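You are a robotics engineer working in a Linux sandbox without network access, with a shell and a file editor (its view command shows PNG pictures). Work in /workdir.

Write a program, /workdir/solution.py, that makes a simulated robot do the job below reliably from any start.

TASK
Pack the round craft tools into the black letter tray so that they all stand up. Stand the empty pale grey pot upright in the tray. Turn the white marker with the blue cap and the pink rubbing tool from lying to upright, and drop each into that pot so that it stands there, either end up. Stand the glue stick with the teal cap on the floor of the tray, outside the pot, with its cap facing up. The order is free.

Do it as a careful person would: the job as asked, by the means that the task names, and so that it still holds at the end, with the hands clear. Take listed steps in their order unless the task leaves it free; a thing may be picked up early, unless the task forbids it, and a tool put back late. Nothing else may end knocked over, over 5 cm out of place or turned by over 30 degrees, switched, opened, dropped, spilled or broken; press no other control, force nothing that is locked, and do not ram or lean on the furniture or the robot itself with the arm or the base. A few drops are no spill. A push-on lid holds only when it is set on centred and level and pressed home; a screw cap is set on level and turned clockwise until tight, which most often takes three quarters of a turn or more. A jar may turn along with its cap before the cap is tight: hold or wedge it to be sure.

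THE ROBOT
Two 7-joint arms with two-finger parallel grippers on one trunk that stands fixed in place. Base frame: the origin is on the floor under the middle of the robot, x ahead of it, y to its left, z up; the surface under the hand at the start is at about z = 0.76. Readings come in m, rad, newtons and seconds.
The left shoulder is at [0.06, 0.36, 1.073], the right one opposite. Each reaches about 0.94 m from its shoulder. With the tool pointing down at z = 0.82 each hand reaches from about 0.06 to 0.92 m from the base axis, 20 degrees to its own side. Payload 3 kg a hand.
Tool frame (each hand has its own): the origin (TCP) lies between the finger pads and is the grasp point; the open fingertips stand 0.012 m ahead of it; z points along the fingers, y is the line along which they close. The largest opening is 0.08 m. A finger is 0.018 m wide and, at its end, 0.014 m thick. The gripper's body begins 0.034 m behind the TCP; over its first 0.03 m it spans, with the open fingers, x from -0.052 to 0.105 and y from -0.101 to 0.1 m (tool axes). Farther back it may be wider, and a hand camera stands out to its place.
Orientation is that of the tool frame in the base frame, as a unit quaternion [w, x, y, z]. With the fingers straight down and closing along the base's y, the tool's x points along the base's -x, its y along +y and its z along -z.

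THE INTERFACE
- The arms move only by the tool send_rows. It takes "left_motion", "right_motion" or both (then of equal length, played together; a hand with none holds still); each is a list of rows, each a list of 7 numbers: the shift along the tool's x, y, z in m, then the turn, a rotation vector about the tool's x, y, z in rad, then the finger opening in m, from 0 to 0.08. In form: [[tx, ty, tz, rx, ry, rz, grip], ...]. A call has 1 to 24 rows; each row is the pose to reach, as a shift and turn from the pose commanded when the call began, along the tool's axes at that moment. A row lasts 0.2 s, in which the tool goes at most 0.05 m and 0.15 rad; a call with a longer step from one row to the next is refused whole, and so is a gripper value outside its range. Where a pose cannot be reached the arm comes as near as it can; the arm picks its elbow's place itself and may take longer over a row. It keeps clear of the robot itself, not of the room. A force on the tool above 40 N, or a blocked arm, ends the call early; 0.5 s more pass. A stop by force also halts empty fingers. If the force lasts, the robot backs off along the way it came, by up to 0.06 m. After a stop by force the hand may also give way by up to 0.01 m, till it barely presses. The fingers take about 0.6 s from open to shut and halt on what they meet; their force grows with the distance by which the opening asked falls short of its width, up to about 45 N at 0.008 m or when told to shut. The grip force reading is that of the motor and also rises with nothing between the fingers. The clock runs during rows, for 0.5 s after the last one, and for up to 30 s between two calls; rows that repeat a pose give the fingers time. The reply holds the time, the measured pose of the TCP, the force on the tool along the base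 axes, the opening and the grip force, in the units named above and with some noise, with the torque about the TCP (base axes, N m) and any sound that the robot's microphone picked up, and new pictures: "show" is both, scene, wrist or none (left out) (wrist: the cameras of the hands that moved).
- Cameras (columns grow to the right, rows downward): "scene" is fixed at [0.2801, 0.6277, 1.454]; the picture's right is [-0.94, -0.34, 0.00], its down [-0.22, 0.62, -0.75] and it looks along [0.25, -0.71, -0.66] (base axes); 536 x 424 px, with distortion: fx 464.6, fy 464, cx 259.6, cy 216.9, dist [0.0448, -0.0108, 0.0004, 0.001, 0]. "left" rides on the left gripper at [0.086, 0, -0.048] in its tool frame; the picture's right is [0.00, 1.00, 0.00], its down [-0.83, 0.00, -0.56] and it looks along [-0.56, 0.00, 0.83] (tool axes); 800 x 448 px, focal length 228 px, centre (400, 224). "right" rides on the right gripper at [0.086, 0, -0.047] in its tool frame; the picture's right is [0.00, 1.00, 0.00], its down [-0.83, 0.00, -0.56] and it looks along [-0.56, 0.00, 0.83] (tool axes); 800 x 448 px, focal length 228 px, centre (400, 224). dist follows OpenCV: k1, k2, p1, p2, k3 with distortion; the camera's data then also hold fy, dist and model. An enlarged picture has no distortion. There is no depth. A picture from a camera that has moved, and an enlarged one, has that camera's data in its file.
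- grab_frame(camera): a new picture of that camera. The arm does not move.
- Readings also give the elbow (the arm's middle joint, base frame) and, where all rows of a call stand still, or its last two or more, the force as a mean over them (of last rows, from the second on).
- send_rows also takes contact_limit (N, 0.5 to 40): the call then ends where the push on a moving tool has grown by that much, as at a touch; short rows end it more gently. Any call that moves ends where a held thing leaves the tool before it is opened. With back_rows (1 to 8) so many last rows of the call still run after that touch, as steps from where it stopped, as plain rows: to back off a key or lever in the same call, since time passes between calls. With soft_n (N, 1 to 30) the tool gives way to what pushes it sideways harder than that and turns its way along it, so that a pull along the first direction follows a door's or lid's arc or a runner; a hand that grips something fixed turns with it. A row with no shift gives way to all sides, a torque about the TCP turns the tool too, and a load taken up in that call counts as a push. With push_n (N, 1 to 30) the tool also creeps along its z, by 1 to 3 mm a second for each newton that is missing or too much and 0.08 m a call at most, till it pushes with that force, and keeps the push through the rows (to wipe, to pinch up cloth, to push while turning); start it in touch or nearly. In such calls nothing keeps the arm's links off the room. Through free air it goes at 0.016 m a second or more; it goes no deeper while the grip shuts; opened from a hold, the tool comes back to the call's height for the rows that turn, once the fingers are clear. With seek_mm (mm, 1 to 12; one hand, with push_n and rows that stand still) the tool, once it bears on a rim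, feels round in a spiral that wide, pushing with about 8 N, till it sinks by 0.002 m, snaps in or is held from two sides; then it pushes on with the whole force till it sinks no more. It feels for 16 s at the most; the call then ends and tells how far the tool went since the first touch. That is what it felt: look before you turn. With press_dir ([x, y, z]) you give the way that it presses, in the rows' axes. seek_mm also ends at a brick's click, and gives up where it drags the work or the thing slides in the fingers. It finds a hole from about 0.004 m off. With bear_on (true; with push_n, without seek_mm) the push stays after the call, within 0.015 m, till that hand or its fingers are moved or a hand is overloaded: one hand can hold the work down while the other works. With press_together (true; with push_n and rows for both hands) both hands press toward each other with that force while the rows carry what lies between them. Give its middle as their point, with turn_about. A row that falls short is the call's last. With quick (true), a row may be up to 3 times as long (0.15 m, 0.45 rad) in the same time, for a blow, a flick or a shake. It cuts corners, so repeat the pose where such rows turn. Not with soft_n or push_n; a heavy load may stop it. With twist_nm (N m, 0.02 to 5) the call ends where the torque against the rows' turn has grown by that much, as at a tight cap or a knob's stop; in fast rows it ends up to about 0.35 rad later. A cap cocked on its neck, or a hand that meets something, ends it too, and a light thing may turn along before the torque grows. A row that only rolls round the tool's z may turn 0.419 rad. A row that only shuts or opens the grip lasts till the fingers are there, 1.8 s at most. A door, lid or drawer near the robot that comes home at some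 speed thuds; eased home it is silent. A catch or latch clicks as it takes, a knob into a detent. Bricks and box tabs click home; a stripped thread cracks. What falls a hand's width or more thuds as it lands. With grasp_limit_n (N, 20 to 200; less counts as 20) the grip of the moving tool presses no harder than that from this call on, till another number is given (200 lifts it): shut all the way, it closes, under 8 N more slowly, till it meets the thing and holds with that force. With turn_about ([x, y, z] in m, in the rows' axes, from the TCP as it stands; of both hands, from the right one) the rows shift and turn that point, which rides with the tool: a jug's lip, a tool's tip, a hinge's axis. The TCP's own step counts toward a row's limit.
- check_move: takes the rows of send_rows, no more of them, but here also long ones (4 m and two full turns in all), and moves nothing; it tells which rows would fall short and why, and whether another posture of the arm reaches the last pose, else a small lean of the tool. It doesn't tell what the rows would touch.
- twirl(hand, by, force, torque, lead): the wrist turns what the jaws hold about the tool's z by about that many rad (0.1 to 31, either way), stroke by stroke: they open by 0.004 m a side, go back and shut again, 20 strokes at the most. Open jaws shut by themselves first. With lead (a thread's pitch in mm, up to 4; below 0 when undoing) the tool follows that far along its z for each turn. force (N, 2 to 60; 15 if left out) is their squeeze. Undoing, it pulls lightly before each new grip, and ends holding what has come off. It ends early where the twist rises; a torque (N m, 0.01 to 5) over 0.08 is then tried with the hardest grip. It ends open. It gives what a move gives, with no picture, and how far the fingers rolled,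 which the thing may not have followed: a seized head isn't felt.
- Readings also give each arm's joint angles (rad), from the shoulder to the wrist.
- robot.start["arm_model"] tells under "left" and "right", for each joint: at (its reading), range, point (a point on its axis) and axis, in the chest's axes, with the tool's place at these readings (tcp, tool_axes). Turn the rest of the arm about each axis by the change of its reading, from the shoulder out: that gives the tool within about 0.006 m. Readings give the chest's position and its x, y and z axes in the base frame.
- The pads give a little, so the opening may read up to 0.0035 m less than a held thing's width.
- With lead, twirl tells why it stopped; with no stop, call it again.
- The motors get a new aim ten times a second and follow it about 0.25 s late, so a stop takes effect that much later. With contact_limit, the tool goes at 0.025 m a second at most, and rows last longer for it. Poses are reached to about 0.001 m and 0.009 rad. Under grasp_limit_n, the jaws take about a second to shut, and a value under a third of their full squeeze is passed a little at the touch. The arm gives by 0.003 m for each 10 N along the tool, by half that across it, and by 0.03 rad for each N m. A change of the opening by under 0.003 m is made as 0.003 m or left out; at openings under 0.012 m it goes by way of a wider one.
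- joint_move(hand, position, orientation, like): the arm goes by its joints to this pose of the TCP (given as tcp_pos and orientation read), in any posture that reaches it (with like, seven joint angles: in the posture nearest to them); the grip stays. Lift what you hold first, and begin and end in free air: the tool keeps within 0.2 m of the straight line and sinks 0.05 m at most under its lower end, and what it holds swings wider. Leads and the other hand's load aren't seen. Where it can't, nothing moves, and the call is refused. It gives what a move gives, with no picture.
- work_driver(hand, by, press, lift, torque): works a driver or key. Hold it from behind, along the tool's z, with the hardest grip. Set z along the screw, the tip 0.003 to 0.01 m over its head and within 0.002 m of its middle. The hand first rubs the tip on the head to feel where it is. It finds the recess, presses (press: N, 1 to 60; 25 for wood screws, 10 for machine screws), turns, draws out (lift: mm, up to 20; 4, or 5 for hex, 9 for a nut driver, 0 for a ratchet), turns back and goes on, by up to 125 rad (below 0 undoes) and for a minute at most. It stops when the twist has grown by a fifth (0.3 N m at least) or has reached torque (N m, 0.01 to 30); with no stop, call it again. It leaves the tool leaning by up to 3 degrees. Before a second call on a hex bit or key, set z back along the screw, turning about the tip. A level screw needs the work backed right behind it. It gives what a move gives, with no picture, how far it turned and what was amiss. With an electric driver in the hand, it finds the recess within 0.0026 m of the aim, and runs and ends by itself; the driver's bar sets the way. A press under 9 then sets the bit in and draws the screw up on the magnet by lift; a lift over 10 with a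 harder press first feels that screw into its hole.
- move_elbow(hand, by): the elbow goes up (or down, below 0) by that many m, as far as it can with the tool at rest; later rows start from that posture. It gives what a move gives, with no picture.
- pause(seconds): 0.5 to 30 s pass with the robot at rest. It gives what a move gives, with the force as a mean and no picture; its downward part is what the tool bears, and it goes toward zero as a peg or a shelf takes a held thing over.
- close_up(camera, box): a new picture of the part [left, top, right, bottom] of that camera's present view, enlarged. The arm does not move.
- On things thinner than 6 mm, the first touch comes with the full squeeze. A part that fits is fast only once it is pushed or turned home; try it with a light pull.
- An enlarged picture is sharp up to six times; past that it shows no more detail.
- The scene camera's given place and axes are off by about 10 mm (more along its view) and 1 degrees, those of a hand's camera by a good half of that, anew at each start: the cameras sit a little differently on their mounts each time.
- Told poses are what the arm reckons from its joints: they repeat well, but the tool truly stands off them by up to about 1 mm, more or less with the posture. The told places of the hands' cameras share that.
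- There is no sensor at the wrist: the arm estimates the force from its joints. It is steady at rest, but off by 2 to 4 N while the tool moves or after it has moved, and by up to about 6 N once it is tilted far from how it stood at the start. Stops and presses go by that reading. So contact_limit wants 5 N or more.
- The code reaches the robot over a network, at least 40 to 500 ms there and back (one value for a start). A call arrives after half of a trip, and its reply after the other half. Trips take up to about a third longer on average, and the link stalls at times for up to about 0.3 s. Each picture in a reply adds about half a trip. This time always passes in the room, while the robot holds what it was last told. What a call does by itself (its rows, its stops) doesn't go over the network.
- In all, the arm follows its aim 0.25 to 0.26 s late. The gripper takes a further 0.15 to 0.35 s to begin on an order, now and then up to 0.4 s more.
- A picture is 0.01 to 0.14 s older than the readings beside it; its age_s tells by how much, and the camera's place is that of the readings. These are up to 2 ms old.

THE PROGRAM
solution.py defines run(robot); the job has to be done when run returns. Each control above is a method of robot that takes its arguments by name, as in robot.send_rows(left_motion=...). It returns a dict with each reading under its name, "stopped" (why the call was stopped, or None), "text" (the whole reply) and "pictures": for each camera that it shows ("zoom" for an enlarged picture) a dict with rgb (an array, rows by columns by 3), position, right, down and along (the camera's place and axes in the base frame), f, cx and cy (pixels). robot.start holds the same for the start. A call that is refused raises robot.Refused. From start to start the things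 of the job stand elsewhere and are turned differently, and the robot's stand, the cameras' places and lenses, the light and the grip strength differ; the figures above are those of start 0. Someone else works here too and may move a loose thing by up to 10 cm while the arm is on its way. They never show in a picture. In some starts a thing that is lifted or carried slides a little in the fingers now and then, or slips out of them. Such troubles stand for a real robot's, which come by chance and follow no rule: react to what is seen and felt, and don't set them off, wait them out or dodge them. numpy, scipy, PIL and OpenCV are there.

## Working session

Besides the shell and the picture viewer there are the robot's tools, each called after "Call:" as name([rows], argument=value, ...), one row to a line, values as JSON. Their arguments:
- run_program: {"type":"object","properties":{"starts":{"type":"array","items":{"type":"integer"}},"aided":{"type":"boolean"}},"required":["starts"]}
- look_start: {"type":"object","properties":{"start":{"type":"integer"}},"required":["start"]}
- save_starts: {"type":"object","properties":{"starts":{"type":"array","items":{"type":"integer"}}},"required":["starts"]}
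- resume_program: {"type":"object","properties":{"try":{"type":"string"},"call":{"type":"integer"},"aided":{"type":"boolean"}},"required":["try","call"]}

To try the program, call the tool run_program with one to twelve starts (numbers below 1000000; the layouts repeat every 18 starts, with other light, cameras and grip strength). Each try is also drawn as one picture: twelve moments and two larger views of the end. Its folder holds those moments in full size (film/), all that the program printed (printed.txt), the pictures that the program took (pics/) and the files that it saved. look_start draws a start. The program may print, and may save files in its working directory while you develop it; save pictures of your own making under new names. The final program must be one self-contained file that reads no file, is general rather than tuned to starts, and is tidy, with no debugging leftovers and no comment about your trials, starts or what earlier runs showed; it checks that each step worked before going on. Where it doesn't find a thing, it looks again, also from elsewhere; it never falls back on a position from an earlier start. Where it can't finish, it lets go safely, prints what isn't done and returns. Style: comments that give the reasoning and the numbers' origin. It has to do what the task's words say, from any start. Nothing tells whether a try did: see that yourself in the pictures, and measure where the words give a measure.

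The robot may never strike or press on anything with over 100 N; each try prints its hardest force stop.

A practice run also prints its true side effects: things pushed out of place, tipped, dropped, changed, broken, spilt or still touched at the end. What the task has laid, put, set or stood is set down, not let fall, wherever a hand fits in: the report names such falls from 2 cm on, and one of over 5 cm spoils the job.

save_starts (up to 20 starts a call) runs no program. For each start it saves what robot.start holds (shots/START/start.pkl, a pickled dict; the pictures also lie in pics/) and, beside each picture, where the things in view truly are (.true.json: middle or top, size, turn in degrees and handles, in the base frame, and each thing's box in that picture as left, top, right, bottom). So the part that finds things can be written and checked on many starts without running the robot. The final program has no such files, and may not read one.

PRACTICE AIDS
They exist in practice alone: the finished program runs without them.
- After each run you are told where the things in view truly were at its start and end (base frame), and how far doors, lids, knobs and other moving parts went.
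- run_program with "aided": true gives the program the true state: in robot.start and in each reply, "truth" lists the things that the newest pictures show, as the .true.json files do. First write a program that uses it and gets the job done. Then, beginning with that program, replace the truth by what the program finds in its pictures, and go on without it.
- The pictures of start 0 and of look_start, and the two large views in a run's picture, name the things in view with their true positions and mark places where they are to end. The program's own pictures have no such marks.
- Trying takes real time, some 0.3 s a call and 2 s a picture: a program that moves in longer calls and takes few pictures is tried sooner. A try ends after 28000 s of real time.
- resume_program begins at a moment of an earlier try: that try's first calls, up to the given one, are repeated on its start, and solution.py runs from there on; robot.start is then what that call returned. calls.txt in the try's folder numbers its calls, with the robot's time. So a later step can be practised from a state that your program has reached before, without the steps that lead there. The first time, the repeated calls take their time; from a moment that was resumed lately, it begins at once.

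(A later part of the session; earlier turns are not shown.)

```bash
cd /workdir && cat src/60_plan.py
```

```text
# ----------------------------------------------------------------------------------- planning
# Grips and places are chosen by cost. The weights only rank possible choices: a joint near its
# limit costs 1, and so does a hand that all but touches something.

PAD_REACH, PAD_HALF = 0.012, 0.009  # a pad's extent ahead of the TCP, and to either side
ROD_LEAN = np.radians(10)  # about how a rod comes to rest in the pot; it also spares the wrist

# How far from its foot a thing is best gripped. The marker and the rubbing tool then reach the
# pot's floor with the hand over the rim; the glue stick's cap stays clear of the palm.
GRIP_AT = {POT: 0.081, RUBBER: 0.082, MARKER: 0.113, GLUE: 0.082}


def grip_width(kind):
    """What the opening reads on a thing; flat pads on the pot's curved wall read 1.5 mm more."""
    return POT_WALL + 0.0015 if kind is POT else 2 * kind.radius


def release_opening(kind):
    """Wide enough to rise without brushing the thing; the glue stick topples at a mere touch."""
    return grip_width(kind) + (0.013 if kind in RODS else 0.024)


def hand_room(poses, opening, points, boxes=slice(None)):
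    """The distance from the hand to the nearest of the points, for many poses; 0.05 m at most."""
    boxes = hand_boxes(opening)[boxes].astype(np.float32)
    room = np.full(len(poses), 0.05)
    for i, (pose, axes) in enumerate(zip(poses, tool_axes(poses))):
        local = ((points - pose[:3]) @ axes).astype(np.float32)
        local = local[((local > boxes.min((0, 1)) - 0.03) & (local < boxes.max((0, 1)) + 0.03)).all(1), None]
        if len(local):
            room[i] = min(0.05, norm(np.maximum(np.maximum(boxes[:, 0] - local, local - boxes[:, 1]), 0)).min())
    return room


def tightness(room, least=0.002, ample=0.03):
    return np.where(room > least, ramp(room, ample, 0.0) ** 2, np.inf)


def with_undersides(points):
    """Obstacles for a hand that comes from above, which can't get below an overhang."""
    lower = np.vstack([points - UP * drop for drop in (0.0, 0.02, 0.04)])
    lower = lower[lower[:, 2] >= TABLE]
    return lower[np.unique(np.round(lower / [0.004, 0.004, 0.008]), axis=0, return_index=True)[1]]


@dataclass
class Hold:
    """A way to grip a thing, and how the thing then sits in the tool frame."""
    pose: np.ndarray
    opening: float
    held: Thing
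    cost: float


def holds(thing, awkward):
    """Ways to grip a thing. The fingers close across its axis and point toward its foot, at an
    angle `slope` to it. With 53 degrees a lying rod is picked at 37 degrees of pitch and stood up
    at -53, and the camera clears the table both times. The awkward ways are for a thing that fell
    into a tight place: anywhere along it, from either end, or with the hand rolled."""
    kind, length = thing.kind, thing.kind.length
    if kind is not POT:
        styles = [(slope, GRIP_AT[kind] - back, cost + 15 * back)
                  for slope, cost in [(0, 0.0), (53, 0.05), (45, 0.2)] + awkward * [(70, 0.3), (90, 0.3)]
                  for back in [0.0] + awkward * [0.012, 0.03, 0.05, 0.07] if slope or not back]
    elif thing.tilt < 0.4:  # too wide for the fingers, so its wall is pinched; higher up if it holds a rod
        styles = [(0, GRIP_AT[POT], 0.0), (0, length - 0.003, 0.5)]
    else:  # lying, only its very rim can be
        styles = [(slope, length - depth, 30 * (0.009 - depth))
                  for slope in (0, 40, 46, 53) for depth in (0.009, 0.006, 0.003)]
    side, up = across(thing.axis)
    ends = [1, -1] if kind is MARKER or (awkward and kind is not POT) else [1]
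    walls = np.array([1, -1]) * (POT.radius - POT_WALL / 2) if kind is POT else [0]
    found = []
    for (slope, reach, cost), spin, end in product(styles, full_turn(36), ends):
        slope, top, inward = np.radians(slope), end * thing.axis, np.sin(spin) * side - np.cos(spin) * up
        x, z = -np.sin(slope) * top - np.cos(slope) * inward, np.sin(slope) * inward - np.cos(slope) * top
        y = np.cross(z, x)
        yaw, pitch, roll = tool_angles(np.column_stack([x, y, z]))
        along = length / 2 + end * (reach - length / 2)
        if not -0.95 < pitch < 0.9 or abs(roll) > (0.55 if awkward else 0.15) or (kind is RUBBER and along < 0.045):
            continue
        for wall, spare in product(walls, [0.012] + awkward * [0.004]):
            opening = round(grip_width(kind) + 2 * spare, 3)
            # On a lying rod the fingertips go down to its underside and no farther.
            tips = PAD_REACH * abs(z[2]) + PAD_HALF * abs(x[2]) + (opening / 2 + 0.014) * abs(y[2])
            lift = max(0.0, tips - kind.radius - 0.001) if abs(top[2]) < 0.7 else 0.0
            bite = PAD_REACH * np.sin(slope) + PAD_HALF * np.cos(slope) - lift
            if bite > 0.004:
                pose = np.r_[thing.at(along) + wall * y + lift * UP, yaw, pitch, roll]
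                held = thing.into(pose)
                held.middle[1] = -wall  # the closing fingers centre it
                found.append(Hold(pose, opening, held, cost + abs(roll) + 40 * (0.012 - spare)))
    return found


def foot_first(held):
    """A held thing with the end that points away from the hand taken for its foot."""
    return Thing(held.kind, held.middle, -np.sign(held.axis[0] + held.axis[2]) * held.axis)


def poses_holding(held, along, places, lean):
    """Tool poses, at every yaw, that bring a point of a held thing's axis to each of the places,
    with the axis leaning from upright by `lean` toward the hand."""
    x, y, z = FINGERS_DOWN @ held.axis
    yaws = np.radians(np.arange(-240, 241, 15))
    poses = np.zeros((len(places), len(yaws), 6))
    poses[..., 3], poses[..., 4] = yaws, lean - np.arctan2(x, z)
    poses[..., 5] = np.arctan2(y, z) if z > 0.9 else 0.0
    poses = poses.reshape(-1, 6)
    poses[:, :3] = np.repeat(places, len(yaws), axis=0) - tool_axes(poses) @ held.at(along)
    return poses, np.repeat(np.arange(len(places)), len(yaws))


def spread_out(points, costs, count, apart):
    """The indices of the cheapest points that lie some way apart."""
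    chosen = []
    while len(chosen) < count and np.isfinite(costs).any():
        chosen.append(costs.argmin())
        costs = np.where(norm(points - points[chosen[-1]]) > apart, costs, np.inf)
    return np.array(chosen, int)


def is_in_pot(thing, pot):
    """Whether a thing stands down in the upright pot. Little of it shows there, hence the margins."""
    return (pot.tilt < 0.15 and norm((thing.middle - pot.middle) * LEVEL) < POT.radius
            and thing.ends[:, 2].min() < pot.at(0.04)[2] and abs(thing.axis[2]) > 0.7)


class Planner:
    """Plans the moving of one thing among the others as they now stand."""

    def __init__(self, kind, things, table, failed):
        self.kind, self.table, self.failed = kind, table, failed
        self.thing, self.tray, self.pot = things[kind], things[TRAY], things.get(POT)
        self.others = [thing for thing in things.values() if thing.kind is not kind]
        self.fixed = np.vstack([thing.surface() for thing in self.others])
        self.obstacles = with_undersides(self.fixed)
        self.heights = table.heights(self.fixed)
        self.to_others = table.distance_to(self.heights > TABLE + 0.002)
        # How bad it would be to lose the thing over each cell, bare table being 1: beside something
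        # tall it has to go high, in the tray it is hard to pick up, near the edge it may roll off.
        to_tall = table.distance_to(self.heights > TABLE + 0.03) - kind.radius
        outside = depth_in_tray(self.tray, table.GRID) < 0
        self.risk = (3 - 2 * outside + 5 * ramp(to_tall, 0.05, 0.015) + 1.5 * ramp(table.to_clutter, 0.03, 0.0)
                     + outside * (6 * ramp(table.to_edge, 0.1, 0.03) + 50 * (table.to_edge == 0)))

    def pose_costs(self, arms, poses, opening):
        """For each arm, what it costs to have the hand at each pose."""
        body = np.vstack([box_points(box, 0.03) for box in hand_boxes(0.0)[6:]])
        body = poses[:, None, :3] + body @ tool_axes(poses).transpose(0, 2, 1)
        height = body[..., 2] - TABLE
        over_clutter = (self.table.to_clutter[self.table.cells(body)] == 0) * ramp(height, 0.045, 0.02)
        cost = tightness(height.min(1) - TRAY_FLOOR, ample=0.015) + 0.5 * over_clutter.max(1)
        cost += tightness(hand_room(poses, opening, self.obstacles))
        failures = sum(ramp(norm((poses - pose)[:, :3]) + 0.05 * turn_between(pose, poses), 0.03, 0.01)
                       for pose in self.failed)
        cost += np.where(failures < 2, failures, np.inf)
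        costs, possible = np.full((len(arms), len(poses)), np.inf), np.isfinite(cost)
        for row, arm in zip(costs, arms if possible.any() else []):
            _, strain, balls = arm.solve(poses[possible])
            room = np.minimum(cKDTree(self.fixed).query(balls)[0], balls[..., 2] - TABLE) - BALL_RADII
            row[possible] = (cost[possible] + np.where(strain < 2, strain, np.inf) + tightness(room.min(1))
                             + 0.02 * np.abs(poses[possible, 3]) + 0.3 * norm((poses[possible, :3] - arm.shoulder) * LEVEL))
        return costs

    def routes(self, end):
        """The bends of two-legged ways to a place, and their risks."""
        start = self.thing.middle
        bends = (start + end) / 2 * LEVEL + table_grid((-0.24, 0.25), (-0.24, 0.25), 0.03, 0.0).reshape(-1, 3)
        share, risk = np.linspace(0, 1, 30)[:, None, None], 0
        for point in (start * LEVEL, end * LEVEL):
            risk = risk + self.risk[self.table.cells(point + share * (bends - point))].mean(0) * norm(bends - point)
        return bends, risk

    def best_spots(self, spots, costs, count):
        few = spread_out(spots, costs, 60, 0.018)
        spots, costs = spots[few], costs[few] + [self.routes(spot)[1].min() for spot in spots[few]]
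        few = spread_out(spots, costs, count, 0.028)
        return spots[few], costs[few]

    @cached_property
    def tray_spots(self):
        """Free places on the tray's floor. Not over the table's edge, where the tray might tip, and
        with room about them: 0.02 m for the pot, more for the hand beside the glue stick."""
        inside = depth_in_tray(self.tray, self.table.GRID) > 0
        ample = 0.03 if self.kind is POT else 0.08
        costs = 2 * tightness(self.to_others[inside] - self.kind.radius, 0.018, ample)
        costs += 2 * ramp(self.table.to_edge[inside], 0.07, 0.0)
        return self.best_spots(self.table.GRID[inside] + TRAY_FLOOR * UP, costs, 10)

    @cached_property
    def table_spots(self):
        """Free places on the bare table, with room for the hand all round."""
        room = np.minimum(self.to_others - 0.09, np.minimum(self.table.to_clutter, self.table.to_edge))
        free = (room > 0.04) & (depth_in_tray(self.tray, self.table.GRID) < 0)
        costs = 2 * ramp(room[free], 0.11, 0.04) + ramp(np.abs(self.table.GRID[free][:, 1]), 0.15, 0.45)
        return self.best_spots(self.table.GRID[free], costs, 4)

    def pot_poses(self, held):
        """Poses that hold a rod in the pot, and their costs. It is let go 8 mm over the floor, or as
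        much higher as keeps the TCP over the rim. From the floor's middle it will lean the least."""
        held, pot = foot_first(held), self.pot
        gripped_at = self.kind.length / 2 - held.middle @ held.axis
        height = max(POT_WALL + 0.008, POT.length + 0.003 - gripped_at)
        feet = np.vstack([np.zeros(3), 0.008 * heading(full_turn(6)), 0.016 * heading(full_turn(8))])
        poses, foot = poses_holding(held, 0.0, pot.at(height) + feet, ROD_LEAN)
        spine = poses[:, None, :3] + held.at(np.linspace(0, POT.length - height, 9)) @ tool_axes(poses).transpose(0, 2, 1)
        to_wall = POT.radius - POT_WALL - self.kind.radius - norm((spine - pot.middle) * LEVEL).max(1)
        costs = 0.5 * tightness(to_wall, 0.002, 0.012) + 20 * norm(feet)[foot] + (np.inf if height > 0.035 else 0)
        for other in self.others:  # the foot should get down past the other rod
            if other.kind is not POT and is_in_pot(other, pot):
                way_down = spine[:, :1] + np.linspace(0, 0.12, 9)[:, None] * UP
                gap = cKDTree(other.surface()).query(np.hstack([spine, way_down]))[0].min(1) - self.kind.radius
                costs += ramp(gap, 0.012, -0.005)
        return poses, costs

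    def tray_poses(self, held):
        """Poses that stand a held thing in the tray, and their costs."""
        spots, costs = self.tray_spots
        poses, spot = poses_holding(held, 0.0, spots, 0.0)
        return poses, costs[spot]

    def aside_poses(self, held):
        """Poses that put a held thing on the table, to be gripped anew, and their costs. If it can't
        be stood, it lies pointing ahead: handy for either arm, and it won't roll toward the edge."""
        spots, costs = self.table_spots
        lying, spot = poses_holding(foot_first(held), held.kind.length / 2, spots + held.kind.radius * UP, np.pi / 2)
        lying_costs = costs[spot] + 0.4 * (1 - (tool_axes(lying) @ held.axis)[:, 0])
        if self.kind in RODS:
            return lying, lying_costs
        return np.vstack([poses_holding(held, 0.0, spots, 0.0)[0], lying]), np.r_[costs[spot], lying_costs + 1]

    def places(self, arms, held, final):
        """Poses at which to let a held thing go, and what each costs each arm."""
        if not final:
            poses, costs = self.aside_poses(held)
        else:
            poses, costs = self.pot_poses(held) if self.kind in RODS else self.tray_poses(held)
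        fit = np.isfinite(costs) & (np.abs(poses[:, 4]) < 1.05)  # steeper, the wrist would come down to the table
        if not fit.any():
            return np.zeros((1, 6)), np.full((len(arms), 1), np.inf)
        return poses[fit], costs[fit] + self.pose_costs(arms, poses[fit], release_opening(self.kind))

    def grips(self, arms, awkward):
        """The possible grips as (cost, arm, hold), the cheapest first."""
        ways = [Hold(hold.pose + turn * np.eye(6)[3], hold.opening, hold.held, hold.cost)
                for hold in holds(self.thing, awkward) for turn in (-2 * np.pi, 0, 2 * np.pi)
                if abs(hold.pose[3] + turn) < 4.6]  # about as far as the wrist turns
        found = []
        for opening in {hold.opening for hold in ways}:
            alike = [hold for hold in ways if hold.opening == opening]
            poses = np.array([hold.pose for hold in alike])
            costs = self.pose_costs(arms, poses, opening) + [hold.cost for hold in alike]
            costs += tightness(hand_room(poses, opening, self.thing.surface(), slice(6, None)), ample=0.008)
            found += [(costs[a, h], arms[a], alike[h]) for a, h in np.argwhere(np.isfinite(costs))]
        return sorted(found, key=lambda grip: grip[0])

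    def choose(self, arms, final):
        """The best (arm, hold, final) for taking the thing to its final place, or aside; or None."""
        lowest, best, known = np.inf, None, {}
        for cost, arm, hold in self.grips(arms, awkward=not final):
            if cost >= lowest:
                break
            seat = (*np.round(hold.held.middle / 0.008), *np.round(hold.held.axis / 0.05))
            if seat not in known:  # grips that hold the thing alike share their places
                known[seat] = self.places(arms, hold.held, final)
            poses, costs = known[seat]
            cost += (costs[arms.index(arm)] + 0.05 * np.abs(poses[:, 3] - hold.pose[3])).min()
            if cost < lowest:
                lowest, best = cost, (arm, hold, final)
        return best

    def nudge(self, arms):
        """For a lying thing that no grip gets at: (arm, pose, stroke, on top) with which the shut
        fingertips move it toward free space; or None. They push it from behind or, with no room for
        that, roll it from on top. It then goes half as far as they do, back along their ends, so
        that stroke is short; only the rubbing tool, which can't roll, is dragged all the way."""
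        thing, kind = self.thing, self.kind
        to_drop = np.where(depth_in_tray(self.tray, self.table.GRID) < 0, self.table.to_edge, np.inf)
        free = np.minimum(self.to_others, to_drop).clip(max=0.11)  # half the hand's length is all it takes
        # Each style: how far behind the axis and how high over it the tips start, the gain, the stroke.
        styles = [(kind.radius + PAD_HALF + 0.004, 0.005 - min(kind.radius, 0.012), gain, gain + 0.004)
                  for gain in (0.02, 0.04, 0.06)]
        for behind in (-0.006, -0.003, 0.0, 0.003, 0.006):
            gain = behind + PAD_HALF - 0.001
            styles.append((behind, kind.radius + 0.002, gain, 0.035 if kind is RUBBER else 2 * gain))
        spine, ways = thing.at(np.linspace(0, kind.length, 7)), []
        for (behind, height, gain, stroke), way in product(styles, across(thing.axis)[0] * [[1], [-1]]):
            before, after = (free[self.table.cells(spine + step * way)] for step in (0, max(gain, 0.02)))
            slope = (after - before).mean() / max(gain, 0.02)
            if abs(thing.axis[2]) > 0.7 or slope < 0.25 or after.min() < min(kind.radius, before.min()) - 0.006:
                continue
            for share, turn, pitch in product((0.4, 0.55, 0.7), np.pi * np.arange(-2, 3), (0, 0.3, -0.3)):
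                pose = np.r_[thing.at(share * kind.length) - behind * way + height * UP, bearing(way) + turn, pitch, 0]
                pose[:3] -= PAD_REACH * tool_axes(pose)[:, 2]
                ways.append((abs(pitch) + abs(share - 0.55) - 2 * np.log(gain * slope), pose, stroke * way,
                             height > kind.radius))
        if not ways:
            return None
        own_costs, poses, strokes, on_top = (np.array(column) for column in zip(*ways))
        costs = own_costs + np.mean([self.pose_costs(arms, shifted(poses, share * strokes), 0.0)
                                     for share in (0.0, 0.5, 1.0)], axis=0)
        arm, best = np.unravel_index(costs.argmin(), costs.shape)
        return (arms[arm], poses[best], strokes[best], on_top[best]) if np.isfinite(costs.min()) else None

    def low_path(self, first, last, held, bend, timing):
        """Poses that take a held thing from one pose by a bend to over another, as low as what lies
        below allows, so that a slip does little harm: 0.03 m over the table, 0.02 m over anything else.
        `timing` tells when the yaw changes, and when the pitch; both are done 0.08 m before the end."""
        hand = np.vstack([box_points(box, 0.02) for box in hand_boxes(grip_width(self.kind))])
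        load = np.vstack([hand, held.surface(0.012)])
        heights = cv2.dilate(self.heights, cv2.getStructuringElement(cv2.MORPH_ELLIPSE, (7, 7)))
        heights = np.maximum(heights, TABLE + 0.01 + 0.01 * (self.table.to_clutter < 0.015))
        corners = np.array([held.out_of(first).middle, bend, held.out_of(last).middle]) * LEVEL
        marks = np.r_[0, np.cumsum(norm(np.diff(corners, axis=0)) + 1e-6)]
        gone, turned = np.linspace(0, marks[-1], 120), max(marks[-1] - 0.08, marks[-1] / 2)
        spans = {'early': (0, min(0.1, turned)), 'evenly': (0, turned), 'late': (max(0, turned - 0.1), turned)}
        yawed, pitched = (ramp(gone, *spans[when]) for when in timing)
        path = np.c_[np.zeros((len(gone), 3)), first[3:] + np.c_[yawed, pitched, pitched] * (last - first)[3:]]
        path[:, :3] = interpolate(gone, marks, corners) - tool_axes(path) @ held.middle * LEVEL
        points = path[:, None, :3] + load @ tool_axes(path).transpose(0, 2, 1)
        needed = (heights[self.table.cells(points)] + 0.02 - points[..., 2]).max(1)
        # Rows of 0.02 m are slow enough that a dropped thing doesn't roll far.
        rows = np.r_[0, np.cumsum(np.maximum(norm(np.diff(path[:, :3], axis=0)) / 0.02,
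                                             turn_between(path[:-1], path[1:]) / 0.11) + 1e-6)]
        path[:, 2] = (needed - 0.025 * np.maximum(np.abs(rows - rows[:, None]) - 0.5, 0)).max(1)
        return interpolate(np.linspace(0, rows[-1], int(rows[-1]) + 2), rows, path)

    def carry_path(self, arm, held, goal):
        """The way to over `goal` with the least risk and strain. By choice, what lies stays lying until near."""
        bends, risks = self.routes(held.out_of(goal).middle)
        timings = list(product(('evenly', 'late', 'early'), ('late', 'early')))
        options = [(risks[i] + 0.02 * (timing[0] != 'evenly') + 0.12 * (timing[1] != 'late'), i, timing)
                   for i in spread_out(bends, risks, 8, 0.07) for timing in timings]
        lowest, best = np.inf, None
        for cost, i, timing in sorted(options):
            if cost < lowest - 0.05:
                path = self.low_path(arm.pose, goal, held, bends[i], timing)
                cost += 0.5 * arm.solve(path[::2])[1].mean()
                if cost < lowest:
                    lowest, best = cost, path
        return best
```

```bash
cd /workdir && cat src/70_job.py
```

```text
# ------------------------------------------------------------------------------------ the job

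# The pot comes first; the short rod before the long one, which would be in the hand's way; the
# glue stick last, so that nothing is carried past it once it stands.
ORDER = (POT, RUBBER, MARKER, GLUE)
MOST_TRIES = 20  # for each thing: enough for many slips, with a nudge or a fresh grip after each

# Where the right hand's camera looks from (x, y, z, yaw, pitch); the left one's are mirrored.
# They cover the work area, and their wide range of yaw separates the mount's six errors.
SURVEY = np.array([(0.42, -0.25, 1.16, 0.0, 0.3), (0.68, 0.05, 1.07, -1.1, 0.2), (0.55, -0.15, 1.06, 0.2, -0.2),
                   (0.74, -0.33, 1.07, 1.6, 0.2), (0.82, -0.12, 1.09, 3.1, 0.55)])

# Things in plain sight score 0.5 to 0.8, half hidden ones 0.4; the best decoys, the teal glue gun
# and the blue tape, reach 0.33. One picture alone gives two thirds as much. A place from which the
# thing is gone scores under 0.1.
FOUND, FOUND_IN_ONE, GLIMPSED = 0.37, 0.27, 0.17


class Job:
    """What is known of the table, and the steps that change it."""

    def __init__(self, robot):
        self.robot = robot
        self.arms = [Arm(robot, 'right'), Arm(robot, 'left')]
        self.things, self.table = {}, None
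        self.last_seen = {}  # where things were before they went missing
        self.held = None     # the thing in a hand, in that hand's frame
        self.failed = []     # poses at which a hand had no success, such as by an unseen obstacle
        self.urgent = None   # a thing for whose sake others have been cleared away
        self.fallen = set()  # things that slipped, and have not been set down by hand since
        self.tries = dict.fromkeys(ORDER, 0)

    def take(self, arm):
        """Make way for one arm."""
        for other in self.arms:
            if other is not arm:
                other.park()
        return arm

    # ------------------------------------------------------------------------------- looking

    def blockers(self, kind):
        return [self.things[k] for k in (TRAY, POT) if k in self.things and kind not in (k, TRAY)]

    def identify(self, kind, views):
        """Find a thing in the views, or else forget where it was."""
        expected = self.things.pop(kind, None)
        if expected:
            self.last_seen[kind] = expected.middle
        found = search(kind, views, self.blockers(kind), expected)
        if found and found.score > FOUND and (kind is TRAY or sightings(found, views) >= 2):
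            self.things[kind] = found
        elif kind in RODS and POT in self.things:
            found = search_pot(kind, views, self.things[POT])
            if found.score > GLIMPSED and sightings(found, views):
                self.things[kind] = found

    def sweep(self, arm, scatter):
        """Pictures of the whole work area, from places scattered about the usual ones."""
        self.take(arm).grip(0.08)
        views = []
        for x, y, z, yaw, pitch in SURVEY + scatter * RANDOM.uniform(-1, 1, SURVEY.shape) * [1, 1, 0, 3, 0]:
            arm.swing(camera_pose((x, -arm.side * y, z), -arm.side * yaw, pitch))
            views.append(arm.look())
        return views

    def survey(self):
        """Calibrate both cameras, find everything and map the table."""
        for scatter in (0.0, 0.05, 0.08):
            sweeps = [(arm, self.sweep(arm, scatter)) for arm in self.arms[::-1]]
            if not all([calibrate(arm.camera, views) for arm, views in sweeps]):
                continue
            views = [view for _, views in sweeps for view in views]
            for kind in (TRAY,) + ORDER:
                self.identify(kind, views)
            if TRAY in self.things:
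                self.table = TableMap(views, list(self.things.values()))
                return True
        return False

    def viewpoints(self, place):
        """An arm, and four poses within its reach from which it sees a place: well apart, as nearly
        above it as that allows, and never quite the same ones. The middle of the picture's free part
        lies 0.35 rad ahead of the fingers' direction."""
        ring = heading(RANDOM.uniform(0, np.pi) + full_turn(7))
        offsets = np.vstack([np.zeros(3), 0.12 * ring, 0.21 * ring, 0.3 * ring]).repeat(3, axis=0)
        turns = np.resize([0.0, 1.2, -1.2], len(offsets))
        options = []
        for arm in self.arms:
            poses = np.array([camera_pose(place * LEVEL + offset + (TABLE + 0.3) * UP, yaw,
                                          0.35 + np.arctan(offset @ heading(yaw) / 0.3))
                              for offset, yaw in zip(offsets, bearing(place - arm.shoulder) + turns)])
            costs = 0.5 * arm.solve(poses)[1] + 5 * norm(offsets) + 0.15 * np.abs(turns) + (poses[:, 4] > 0.8)
            four = spread_out(offsets, costs, 4, 0.11)
            options.append((costs[four].sum() + norm(place - arm.pose[:3]), arm, poses[four]))
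        return min(options, key=lambda option: option[0])[1:]

    def inspect(self, place, kind=None):
        """Look at a place, and bring up to date all that is missing or should be in sight there, and
        in any case the thing `kind`. What stands in the pot shows only from nearly above."""
        arm, poses = self.viewpoints(place)
        views = []
        for pose in poses:
            if not views or arm.move(pose):
                self.take(arm).swing(pose)
            views.append(arm.look())
            arm.opening = 0.08
        self.follow_tray(views)
        for other in ORDER:
            known, sight = self.things.get(other), 0.08 if other in RODS and self.is_done(other) else 0.2
            if other is kind or not known or norm((known.middle - place) * LEVEL) < sight:
                self.identify(other, views)

    def follow_tray(self, views):
        """Notice if the tray was moved. A slightly better fit is only glare or a cut-off view."""
        tray = self.things[TRAY]
        now = track(tray, views, spread=0.06)
        to_beat = max(FOUND_IN_ONE, score(TRAY, tray.middle, tray.axis, views, ())[0] + 0.1)
        if now.score > to_beat and now.distance_to(tray) > 0.012:
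            self.things[TRAY] = now

    @staticmethod
    def recheck(thing, view, blockers, spread):
        """Where a thing is by one more picture: as it was if that shows little of it, None if it is gone."""
        agreement, weight = evidence(thing.kind, thing.middle, thing.axis, [view], blockers)
        now = track(thing, [view], blockers, spread)
        if now.score > max(FOUND_IN_ONE, agreement[0] / (weight[0] + 0.5) + min(0.1, 5 * now.distance_to(thing))):
            return now
        return thing if agreement[0] > GLIMPSED * weight[0] or weight[0] < 0.3 else None

    def find(self, kind):
        """Look for a missing thing: in the pot and tray if it was near them, then all over the table."""
        last_seen = self.last_seen.get(kind, np.inf)
        places = [self.things[k].middle for k in (POT, TRAY) if k in self.things]
        for place in sorted(places, key=lambda place: norm(place - last_seen)):
            if kind not in self.things and norm(place - last_seen) < 0.3:
                self.inspect(place)
        for arm in self.arms:
            if kind not in self.things:
                guess = search(kind, self.sweep(arm, 0.06), self.blockers(kind))
                if guess:
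                    self.inspect(guess.middle)

    def is_done(self, kind):
        thing, pot = self.things.get(kind), self.things.get(POT)
        if not thing or TRAY not in self.things:
            return False
        if kind in RODS:
            return bool(pot) and is_in_pot(thing, pot)
        foot = thing.at(0.0)
        return (thing.tilt < 0.1 and depth_in_tray(self.things[TRAY], foot) > kind.radius and foot[2] < TABLE + 0.012
                and kind not in self.fallen and not (kind is GLUE and pot and is_in_pot(thing, pot)))

    # ------------------------------------------------------------------------------ handling

    def approach(self, arm, kind, pose, opening):
        """Close in on a thing from above, looking at it on the way. Gives the pose as corrected by the
        looks, or None if the thing isn't where it was or something is in the way."""
        if abs(self.take(arm).width - opening) > 0.003:
            arm.grip(opening)
        arm.opening = float(opening)
        if arm.swing(shifted(pose, 0.11 * UP)):
            self.failed.append(pose)
            return None
        # Each look is followed by a step down: to where the tips are still over a standing thing,
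        # then nearly all the way. The last look comes just before the fingers get there.
        for height, step, limit in [(0.04, 0.02, 10), (0.006, 0.005, 8), (0.0, 0.0015, 6)]:
            was = self.things[kind]
            now = self.recheck(was, arm.look(), self.blockers(kind), 0.006)
            if not now or norm(now.middle - was.middle) > 0.012:
                return None
            turn = wrap(bearing(now.axis) - bearing(was.axis)) * (abs(was.axis[2]) < 0.7)
            lever = Rotation.from_rotvec(turn * UP).apply(pose[:3] - was.middle)
            pose, self.things[kind] = np.r_[now.middle + lever, pose[3] + turn, pose[4:]], now
            over = shifted(pose, UP * (arm.pose[2] - pose[2]))
            if arm.move(over, shifted(pose, height * UP), step=step, contact_limit=limit):
                if arm.pose[2] > pose[2] + 0.005:
                    self.failed.append(pose)
                    return None
                arm.rise(0.0015)  # the tips touch the table: they must be free to move
                break
        return pose

    def pick(self, arm, hold):
        """Grip a thing. Gives how it sits in the hand, or None if the fingers didn't get it."""
        kind = hold.held.kind
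        pose = self.approach(arm, kind, hold.pose, hold.opening)
        if pose is None:
            return None
        arm.grip(0.0)
        if arm.width < 0.0025 or abs(arm.width - grip_width(kind)) > 0.005:
            self.failed.append(pose)
            arm.grip(hold.opening)
            return None
        missed_by = (pose - arm.pose)[:3] @ tool_axes(pose) * [1, 0, 1]
        return Thing(kind, hold.held.middle + missed_by, hold.held.axis)

    def holding(self, arm):
        """Fingers that have lost their thing close all the way."""
        return self.held is not None and bool(arm.width > 0.0025)

    def lower(self, arm, goal, hanging=False):
        """Lower the held thing until it rests or, if it is to be let go hanging, to the goal; tells
        whether it got there. The force reading wanders by some newtons, so a touch well above the
        goal has to come twice to count."""
        arm.move(shifted(goal, UP * (arm.pose[2] - goal[2])), step=0.02)
        for limit, near_enough in [(5, 0.02 if hanging else 0.004), (8, 0.04 if hanging else 0.012)]:
            stopped = (arm.move(shifted(goal, 0.012 * UP), step=0.005, contact_limit=limit + 1)
                       or arm.move(shifted(goal, UP * (0.0 if hanging else -0.01)), step=0.0015, contact_limit=limit))
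            if not self.holding(arm):
                return False
            if not stopped or arm.pose[2] < goal[2] + near_enough:
                return True
            arm.rise(0.005)
        self.failed.append(goal)
        return False

    def deliver(self, arm, final):
        """Carry the held thing to its place, or aside, and lower it there; tells whether that
        worked. If it has slid on the way, or the pot under it was moved, the rest is planned anew."""
        kind = self.held.kind
        into_pot = final and kind in RODS
        for _ in range(4):
            if not self.holding(arm):
                break
            planner, held = self.carrier(arm), self.held
            poses, costs = planner.places([arm], held, final)
            costs = costs[0] + 0.05 * np.abs(poses[:, 3] - arm.pose[3])
            if np.isinf(costs.min()):
                break
            goal = poses[costs.argmin()]
            if arm.move(*planner.carry_path(arm, held, goal), step=0.035):
                self.failed += [goal] * self.holding(arm)
                continue
            view = arm.look()
            self.held = measure_in_hand(held, view, self.blockers(kind))
            change = self.held.distance_to(held)
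            if into_pot:
                pot = self.recheck(self.things[POT], view, [self.held.out_of(arm.pose)], 0.05)
                if not pot:
                    break
                if pot.distance_to(self.things[POT]) > 0.008:
                    self.things[POT], change = pot, np.inf
            slide = tool_axes(goal) @ (self.held.middle - held.middle)
            if change < 0.008 and self.lower(arm, shifted(goal, -slide), hanging=into_pot):
                return True
        return False

    def transfer(self, arm, hold, final):
        """Pick a thing up, set it down in its place or aside, and see how things stand then."""
        kind = hold.held.kind
        self.held = self.pick(arm, hold)
        if self.held:
            source = arm.pose
            for rod in RODS:  # what stands in the pot goes along with it, and is found again afterwards
                if kind is POT and self.is_done(rod):
                    self.last_seen[rod] = self.things.pop(rod).middle
            arm.rise(0.03, step=0.01)
            if self.holding(arm):
                self.held = measure_in_hand(self.held, arm.look(), self.blockers(kind))
            placed = (final and self.deliver(arm, True)) or self.deliver(arm, False)
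            if not placed and self.holding(arm):  # nowhere else will do: back where it came from
                arm.move(*self.carrier(arm).carry_path(arm, self.held, source), step=0.035)
                self.lower(arm, source)
            if placed and kind is self.urgent:
                self.urgent = None
            self.fallen = self.fallen - {kind} if self.holding(arm) else self.fallen | {kind}
            self.things[kind], self.held = self.held.out_of(arm.pose), None
            arm.grip(release_opening(kind))
        arm.rise(0.05, step=0.012)
        self.inspect(self.things[kind].middle, kind)

    def planner(self, kind):
        return Planner(kind, self.things, self.table, self.failed)

    def carrier(self, arm):
        """A planner for the held thing, from where the hand now has it."""
        self.things[self.held.kind] = self.held.out_of(arm.pose)
        return self.planner(self.held.kind)

    def make_room(self, kind):
        """Free a thing that no grip gets at: nudge it into the open, or else clear its neighbour away."""
        thing, nudge = self.things[kind], self.planner(kind).nudge(self.arms)
        if nudge:
            arm, pose, stroke, on_top = nudge
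            if self.approach(arm, kind, pose, 0.0) is not None:
                arm.stroke(stroke, pressing=on_top)
            arm.rise(0.05, step=0.012)
            return self.inspect(thing.middle + stroke / 2, kind)
        neighbours = [other for other in self.things.values() if other.kind not in (kind, TRAY)
                      and not (other.kind in RODS and self.is_done(other.kind))]
        for other in sorted(neighbours, key=lambda other: norm(other.middle - thing.middle)):
            choice = norm(other.middle - thing.middle) < 0.2 and self.planner(other.kind).choose(self.arms, False)
            if choice:
                self.urgent = kind
                return self.transfer(*choice)
        self.tries[kind] += 5
        return self.inspect(thing.middle, kind)

    def advance(self, todo):
        """Do one step: pack the first thing that can go straight to its place. If none can, look
        for the first one, or get it out to where it can be gripped properly."""
        for kind in todo:
            ready = kind in self.things and not (kind in RODS and not self.is_done(POT) and self.tries[POT] < MOST_TRIES)
            choice = ready and self.planner(kind).choose(self.arms, final=True)
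            if choice:
                self.tries[kind] += 1
                return self.transfer(*choice)
            if kind not in self.things or depth_in_tray(self.things[TRAY], self.things[kind].middle) > 0:
                break  # packing others first would only crowd the tray
        else:
            kind = todo[0]
        self.tries[kind] += 1
        if kind not in self.things:
            self.find(kind)
            self.tries[kind] += 0 if kind in self.things else 6
            return None
        choice = self.planner(kind).choose(self.arms, final=False)
        return self.transfer(*choice) if choice else self.make_room(kind)

    def todo(self):
        pot_stands = POT in self.things and self.things[POT].tilt < 0.1
        todo = [kind for kind in ORDER if not self.is_done(kind) and self.tries[kind] < MOST_TRIES
                and (pot_stands or kind not in RODS)]
        return [self.urgent] if self.urgent in todo else todo

    def pack(self):
        if not self.survey():
            return
        while self.todo():
            self.advance(self.todo())
            if not self.todo() and POT in self.things:  # a last look, into the pot
                self.inspect(self.things[POT].middle)

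    def finish(self):
        """Set down whatever is still held, take the hands away and tell what is left undone."""
        for arm in self.arms:
            if arm.opening == 0 and self.holding(arm):
                arm.move(shifted(arm.pose, UP * (TABLE - arm.pose[2])), step=0.003, contact_limit=6)
                arm.grip(release_opening(self.held.kind))
            arm.park()
        undone = [kind.name for kind in ORDER if not self.is_done(kind)]
        print('Not standing in place: ' + ', '.join(undone) + '.' if undone else 'All four things stand in the tray.')


def run(robot):
    job = Job(robot)
    try:
        job.pack()
    except robot.Refused as refusal:
        print('The robot refused a move:', refusal)
    job.finish()
```

```bash
cd /workdir && cat src/50_arm.py && cat dev/rescue_test.py && cat dev/drop.py && cat dev/brief.py
```

```text
# ------------------------------------------------------------------------------------- an arm

FREE_HEIGHT = TABLE + 0.24  # joint moves may sag by 0.05 m and still clear the marker in the pot
BALL_RADII = np.array([0.06, 0.055, 0.055, 0.05, 0.05, 0.08, 0.08])  # wrist, flange and forearm


class Arm:
    """One arm: its latest readings, its kinematics and its moves."""

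    def __init__(self, robot, name):
        self.robot, self.name, self.camera = robot, name, Camera()
        model = robot.start['arm_model'][name]
        chest, frame = np.array(robot.start['chest position']), np.array(robot.start['chest axes'])
        self.home_joints, self.limits = np.array(model['at']), np.array(model['range']).T
        self.pivots, self.spindles = chest + model['point'] @ frame, unit(model['axis'] @ frame)
        self.home_place, self.home_axes = chest + model['tcp'] @ frame, (model['tool_axes'] @ frame).T
        self.shoulder, self.side = self.pivots[0], np.sign(self.pivots[0, 1])
        self.pose, self.opening = np.zeros(6), 0.08
        self.read(robot.start)

    def read(self, reply):
        """Take in a reply. The yaw is counted on past half a turn, as the wrist does."""
        angles = tool_angles(Rotation.from_quat(np.roll(reply[self.name + '_orientation'], -1)).as_matrix())
        angles[0] = self.pose[3] + wrap(angles[0] - self.pose[3])
        self.pose = np.r_[reply[self.name + '_tcp_pos'], angles]
        self.width = reply[self.name + '_width']
        return reply.get('stopped')

    def forward(self, joints):
        """The tool's place and axes, and each joint's pivot and spindle, for many postures."""
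        turn, shift = np.tile(np.eye(3), (len(joints), 1, 1)), np.zeros((len(joints), 3))
        pivots, spindles = [], []
        for change, pivot, spindle in zip((joints - self.home_joints).T, self.pivots, self.spindles):
            pivots.append(turn @ pivot + shift)
            spindles.append(turn @ spindle)
            turn = turn @ Rotation.from_rotvec(np.outer(change, spindle)).as_matrix()
            shift = pivots[-1] - turn @ pivot
        return turn @ self.home_place + shift, turn @ self.home_axes, np.stack(pivots, 1), np.stack(spindles, 1)

    def solve(self, poses):
        """Elbow-up postures for many poses, by damped least squares from the posture at the start.
        Gives the joints, the strain (0 with 0.5 rad to spare in every joint, 1 at a limit, and 1 more
        for each millimetre out of reach) and the middles of balls that cover the wrist and forearm."""
        places, axes = poses[:, :3], tool_axes(poses)
        swing = bearing(places - self.shoulder) - bearing(self.home_place - self.shoulder)
        joints = np.tile(self.home_joints, (len(poses), 1))
        joints[:, 0] += swing * self.spindles[0, 2]
        joints[:, 6] += (poses[:, 3] - tool_angles(self.home_axes)[0] - swing) * self.spindles[6, 2]
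        low, high = self.limits[0] + 0.05, self.limits[1] - 0.05
        low[3], low[5] = 0.5, 0.2  # elbow and wrist stay bent, away from their singularities
        for _ in range(40):
            joints = np.clip(joints, low, high)
            place, turn, pivots, spindles = self.forward(joints)
            # A lever of 0.3 m makes turns comparable with shifts.
            miss = np.c_[places - place, 0.3 * Rotation.from_matrix(axes @ turn.transpose(0, 2, 1)).as_rotvec()]
            rates = np.concatenate([np.cross(spindles, place[:, None] - pivots), 0.3 * spindles], 2)
            step = rates @ np.linalg.solve(rates.transpose(0, 2, 1) @ rates + 1e-3 * np.eye(6), miss[..., None])
            joints = joints + step[..., 0] / np.maximum(1, np.abs(step).max(1) / 0.2)
        spare = np.minimum(joints - low, high - joints).min(1)
        strain = ramp(spare, 0.5, 0.0) ** 2 + norm(miss) / 0.001
        wrist, hinge, fingers = pivots[:, 5], spindles[:, 5], turn[:, :, 2]
        forearm = unit(pivots[:, 3] - wrist)
        balls = np.stack([wrist, wrist + 0.07 * hinge, wrist - 0.07 * hinge, place - 0.15 * fingers,
                          place - 0.22 * fingers, wrist + 0.1 * forearm, wrist + 0.2 * forearm], 1)
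        return joints, strain, balls

    def send(self, rows, **limits):
        return self.read(self.robot.send_rows(**{self.name + '_motion': rows}, **limits))

    def move(self, *way, step=0.04, **limits):
        """Go through poses, by `step` and 0.13 rad a row at most. Gives why it stopped, or None."""
        path = []
        for start, end in zip((self.pose,) + way, way):
            rows = max(norm((end - start)[:3]) / step, turn_between(start, end) / 0.13)
            path += list(np.linspace(start, end, int(rows) + 2)[1:])
        for part in np.array_split(np.array(path), (len(path) + 23) // 24):
            axes = tool_axes(self.pose)
            turns = Rotation.from_matrix(axes.T @ tool_axes(part)).as_rotvec()
            rows = np.c_[(part[:, :3] - self.pose[:3]) @ axes, turns, np.full(len(part), self.opening)]
            stopped = self.send(rows.tolist(), **limits)
            if stopped:
                return stopped
            if norm((self.pose - part[-1])[:3]) > 0.008 or turn_between(self.pose, part[-1]) > 0.05:
                return 'fell short'
        return None

    def rise(self, by, step=0.02):
        return self.move(shifted(self.pose, by * UP), step=step)

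    def stroke(self, shift, pressing):
        """Draw the fingertips slowly along the table. Pressing, they first get a second to bear down
        with 6 N, which is safely more than the force reading's error."""
        if not pressing:
            return self.move(shifted(self.pose, shift), step=0.004, contact_limit=8)
        shares = np.r_[np.zeros(6), np.linspace(0, 1, 12)]
        return self.send([[*share * shift @ tool_axes(self.pose), 0, 0, 0, self.opening] for share in shares],
                         push_n=6, press_dir=(-UP @ tool_axes(self.pose)).tolist())

    def grip(self, opening):
        self.opening = float(opening)
        return self.send([[0, 0, 0, 0, 0, 0, self.opening]])

    def swing(self, goal):
        """Take the empty hand to a pose by way of free air. Going by the joints renews the planned
        posture, from which the elbow drifts over many rows."""
        if self.pose[2] < FREE_HEIGHT - 0.005:
            self.rise(FREE_HEIGHT - self.pose[2], step=0.04)
        high = shifted(goal, UP * max(0.0, FREE_HEIGHT - goal[2]))
        try:
            reply = self.robot.joint_move(
                hand=self.name, position=high[:3].tolist(), like=self.solve(high[None])[0][0].tolist(),
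                orientation=np.roll(Rotation.from_matrix(tool_axes(high)).as_quat(), 1).tolist())
            self.pose = high
            stopped = self.read(reply)
        except self.robot.Refused:
            stopped = self.move(high)
        return stopped or (self.move(goal) if goal[2] < FREE_HEIGHT else None)

    def park(self):
        """Wait high up at the arm's own side, out of the other arm's way."""
        rest = np.array([0.42, 0.7 * self.side, 1.1, 0.0, 0.3, 0.0])
        if norm((self.pose - rest)[:3]) > 0.02:
            self.swing(rest)

    def look(self):
        picture = self.robot.grab_frame(camera=self.name)['pictures'][self.name]
        return View(picture, self.camera, self.pose, self.width)
exec(open('dev/off.py').read())
for f in sorted(glob.glob('src/[5-7]*.py')): exec(compile(open(f).read(),f,'exec'))
import os,collections
np.set_printoptions(precision=2)
class R: start=pickle.load(open('shots/0/start.pkl','rb'))
arms=[Arm(R,'right'),Arm(R,'left')]
KK={k.name:k for k in (TRAY,)+ORDER}
if not os.path.exists('/tmp/worlds.pkl'):
    W=[]
    for d in sorted(glob.glob('runs/006*')):
        V=[v for v in log_views(d) if v.tag=='sweep'][:10]
        T={k:search(k,V) for k in (TRAY,)+ORDER}; m=TableMap(V,list(T.values()))
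        W.append(({k.name:(t.middle,t.axis) for k,t in T.items()},m.__dict__))
    pickle.dump(W,open('/tmp/worlds.pkl','wb'))
rng=np.random.default_rng(int(sys.argv[2]) if len(sys.argv)>2 else 0); C=collections.Counter(); ims=[]
for T0,md in pickle.load(open('/tmp/worlds.pkl','rb')):
    m=TableMap.__new__(TableMap); m.__dict__.update(md)
    T0={KK[n]:Thing(KK[n],*v) for n,v in T0.items()}; tray=T0[TRAY]; side=across(tray.axis)[0]
    P=Planner(POT,T0,m,[]); pot=Thing(POT,P.tray_spots[0][0]+UP*.0475,UP)
    for n in range(int(sys.argv[1])):
        k=[RUBBER,MARKER,GLUE,POT][n%4]
        mode=rng.choice(['free','side','end'],p=[.55,.3,.15])
        while True:
            T={TRAY:tray}
            if k is not POT: T[POT]=pot
            if k in (MARKER,GLUE): a=unit(UP+.33*heading(rng.uniform(0,7))); T[RUBBER]=Thing(RUBBER,pot.at(.004)+a*.06,a)
            if k is GLUE: a=unit(UP+.3*heading(rng.uniform(0,7))); T[MARKER]=Thing(MARKER,pot.at(.004)+a*.0675,a)
            u,v=rng.uniform(-.14,.14),rng.uniform(-.1,.1); ang=rng.uniform(0,7)
            if mode=='side': v=np.sign(v)*(.1025-k.radius); ang=rng.choice([0,np.pi])
            if mode=='end': u=np.sign(u)*(.1425-k.radius); ang=rng.choice([1,-1])*np.pi/2
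            t=Thing(k,tray.middle+u*tray.axis+v*side+UP*(.004+k.radius),heading(bearing(tray.axis)+ang))
            if cKDTree(np.vstack([x.surface(.003) for x in T.values()])).query(t.at(np.linspace(0,k.length,30)))[0].min()>k.radius-.001 and depth_in_tray(tray,t.ends).min()>.008 and (k is POT or norm((t.middle-pot.middle)*LEVEL)>.04): break
        T[k]=t; seq=''; t0=time.time()
        for step in range(10):
            P=Planner(k,T,m,[])
            if 'P' not in seq and P.choose(arms,True): seq+='F'; break
            if P.choose(arms,False): seq+='A'; break
            nd=P.nudge(arms)
            if nd:
                seq+='r' if nd[3] else 'n'; T[k]=Thing(k,T[k].middle+(nd[2]/2 if nd[3] else nd[2]-.004*unit(nd[2])),t.axis); continue
            if k is not POT and 'P' not in seq and Planner(POT,T,m,[]).choose(arms,False):
                seq+='P'; T={TRAY:tray,k:T[k]}; continue
            seq+='X'; break
        C[k.name[:3],mode[0],seq]+=1
        if seq[-1] not in 'FA': print(k.name,mode,seq,np.array([u,v,wrap(ang)]),'->',(T[k].middle-tray.middle)@np.array([tray.axis,side]).T,t.middle,round(time.time()-t0))
for k in ('rub','mar','glu','pot'): print(k,' '.join(f'{b}:{c}x{n}' for (a,b,c),n in sorted(C.items()) if a==k))


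# ---- development: deliberate drops over the tray
_dl = Job.deliver
def _deliver(self, arm, final):
    if not hasattr(self, '_drops'):
        self._rng = np.random.default_rng(int(abs(self.robot.start['pictures']['scene']['position'][0]) * 1e5))
        self._drops = set(self._rng.choice(4, 2, replace=False, p=DROP_P))
    if self.held is None or not self.holding(arm) or ORDER.index(self.held.kind) not in self._drops or not final:
        return _dl(self, arm, final)
    k, g, tray = self.held.kind, self._rng, self.things[TRAY]
    for _ in range(300):
        u, v = g.uniform(-.1, .1), g.choice([-1, 1]) * g.uniform(.04, .095)
        p = tray.middle + u * tray.axis + v * across(tray.axis)[0]
        goal = arm.pose.copy()
        if k in RODS: goal[3] = bearing(tray.axis) + g.integers(-1, 2) * np.pi + g.normal() * .25
        else: goal[4] = g.choice([-.6, .6]); goal[3] = g.uniform(-1.5, 1.5)
        goal[:3] = p + (.075 if k in RODS else .125) * UP - tool_axes(goal) @ self.held.middle
        if (k is POT or norm((p - self.things[POT].middle) * LEVEL) > .1) and np.isfinite(self.carrier(arm).pose_costs([arm], goal[None], .04)).all(): break
    if arm.move(*self.carrier(arm).carry_path(arm, self.held, goal), step=.035): return False
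    self._drops.discard(ORDER.index(k))
    arm.move(goal, step=.02); arm.grip(.04); arm.rise(.06); arm.grip(0.0); _say('DROPPED', k.name)
    return False
Job.deliver = _deliver
DROP_P = [.25, .25, .25, .25]
"""print the notable lines of out.txt"""
import sys,re
for d in sys.argv[1:]:
    print('==',d); last=None
    for l in open(d+'/out.txt'):
        l=re.sub(r' +',' ',l.rstrip()).replace('[ ','[').replace(' ]',']').replace('array',''); l=re.sub(r'(?<![0-9])0\.','.',l)
        m=re.search(r'sc ([-\d.]+) ERR \[([^\]]*)\]',l)
        if m:
            e=max(abs(int(x)) for x in m.group(2).split()); sc=float(m.group(1))
            if e<(8 if ' rub ' in l else 5) and sc>(0.42 if 'search' in l else 0.29) and not re.search(r'inhand d \[[^\]]*\] \.(0[1-9]|[1-9])',l): continue
        elif (m:=re.search(r'sc ([-\d.]+)',l)):
            if float(m.group(1))>(0.42 if 'search' in l else 0.29) and not re.search(r'inhand d \[[^\]]*\] \.(0[1-9]|[1-9])',l): continue
        if re.search(r'cal True| carry |target \[\. \. \.\] \[\.[4-9]|lower True -?[0-3]?\.| grip .0(0[4-69]|1[0,5-9]|2[234])',l): continue
        if 'STOP' in l and 'force on the tool' in l and re.search(r"'step': .0015",l): continue
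        if 'swing stop' in l and last and 'STOP' in last: continue
        if 'fell short' in l and last and 'fell short' in last: continue
        if re.search(r'(CHOOSE|ASIDE).*None|grip .0 None|DELIVER aside False|track tra.*sc .[0-2]',l): continue
        if 'left the tool' in l: l=l.split('STOP')[0]+'SLIP'
        if 'DELIVER' in l and last and ('SLIP' in last or 'DELIVER' in last) and 'False' in l: continue
        if 'done:' in l: print('   ',l.split('done:')[1].replace("'",''),end='\n') if False else None; continue
        l=re.sub(r' [\d.]+ s ',' ',l) if 'CHOOSE' in l else l
        last=l; print(l[:170])
```

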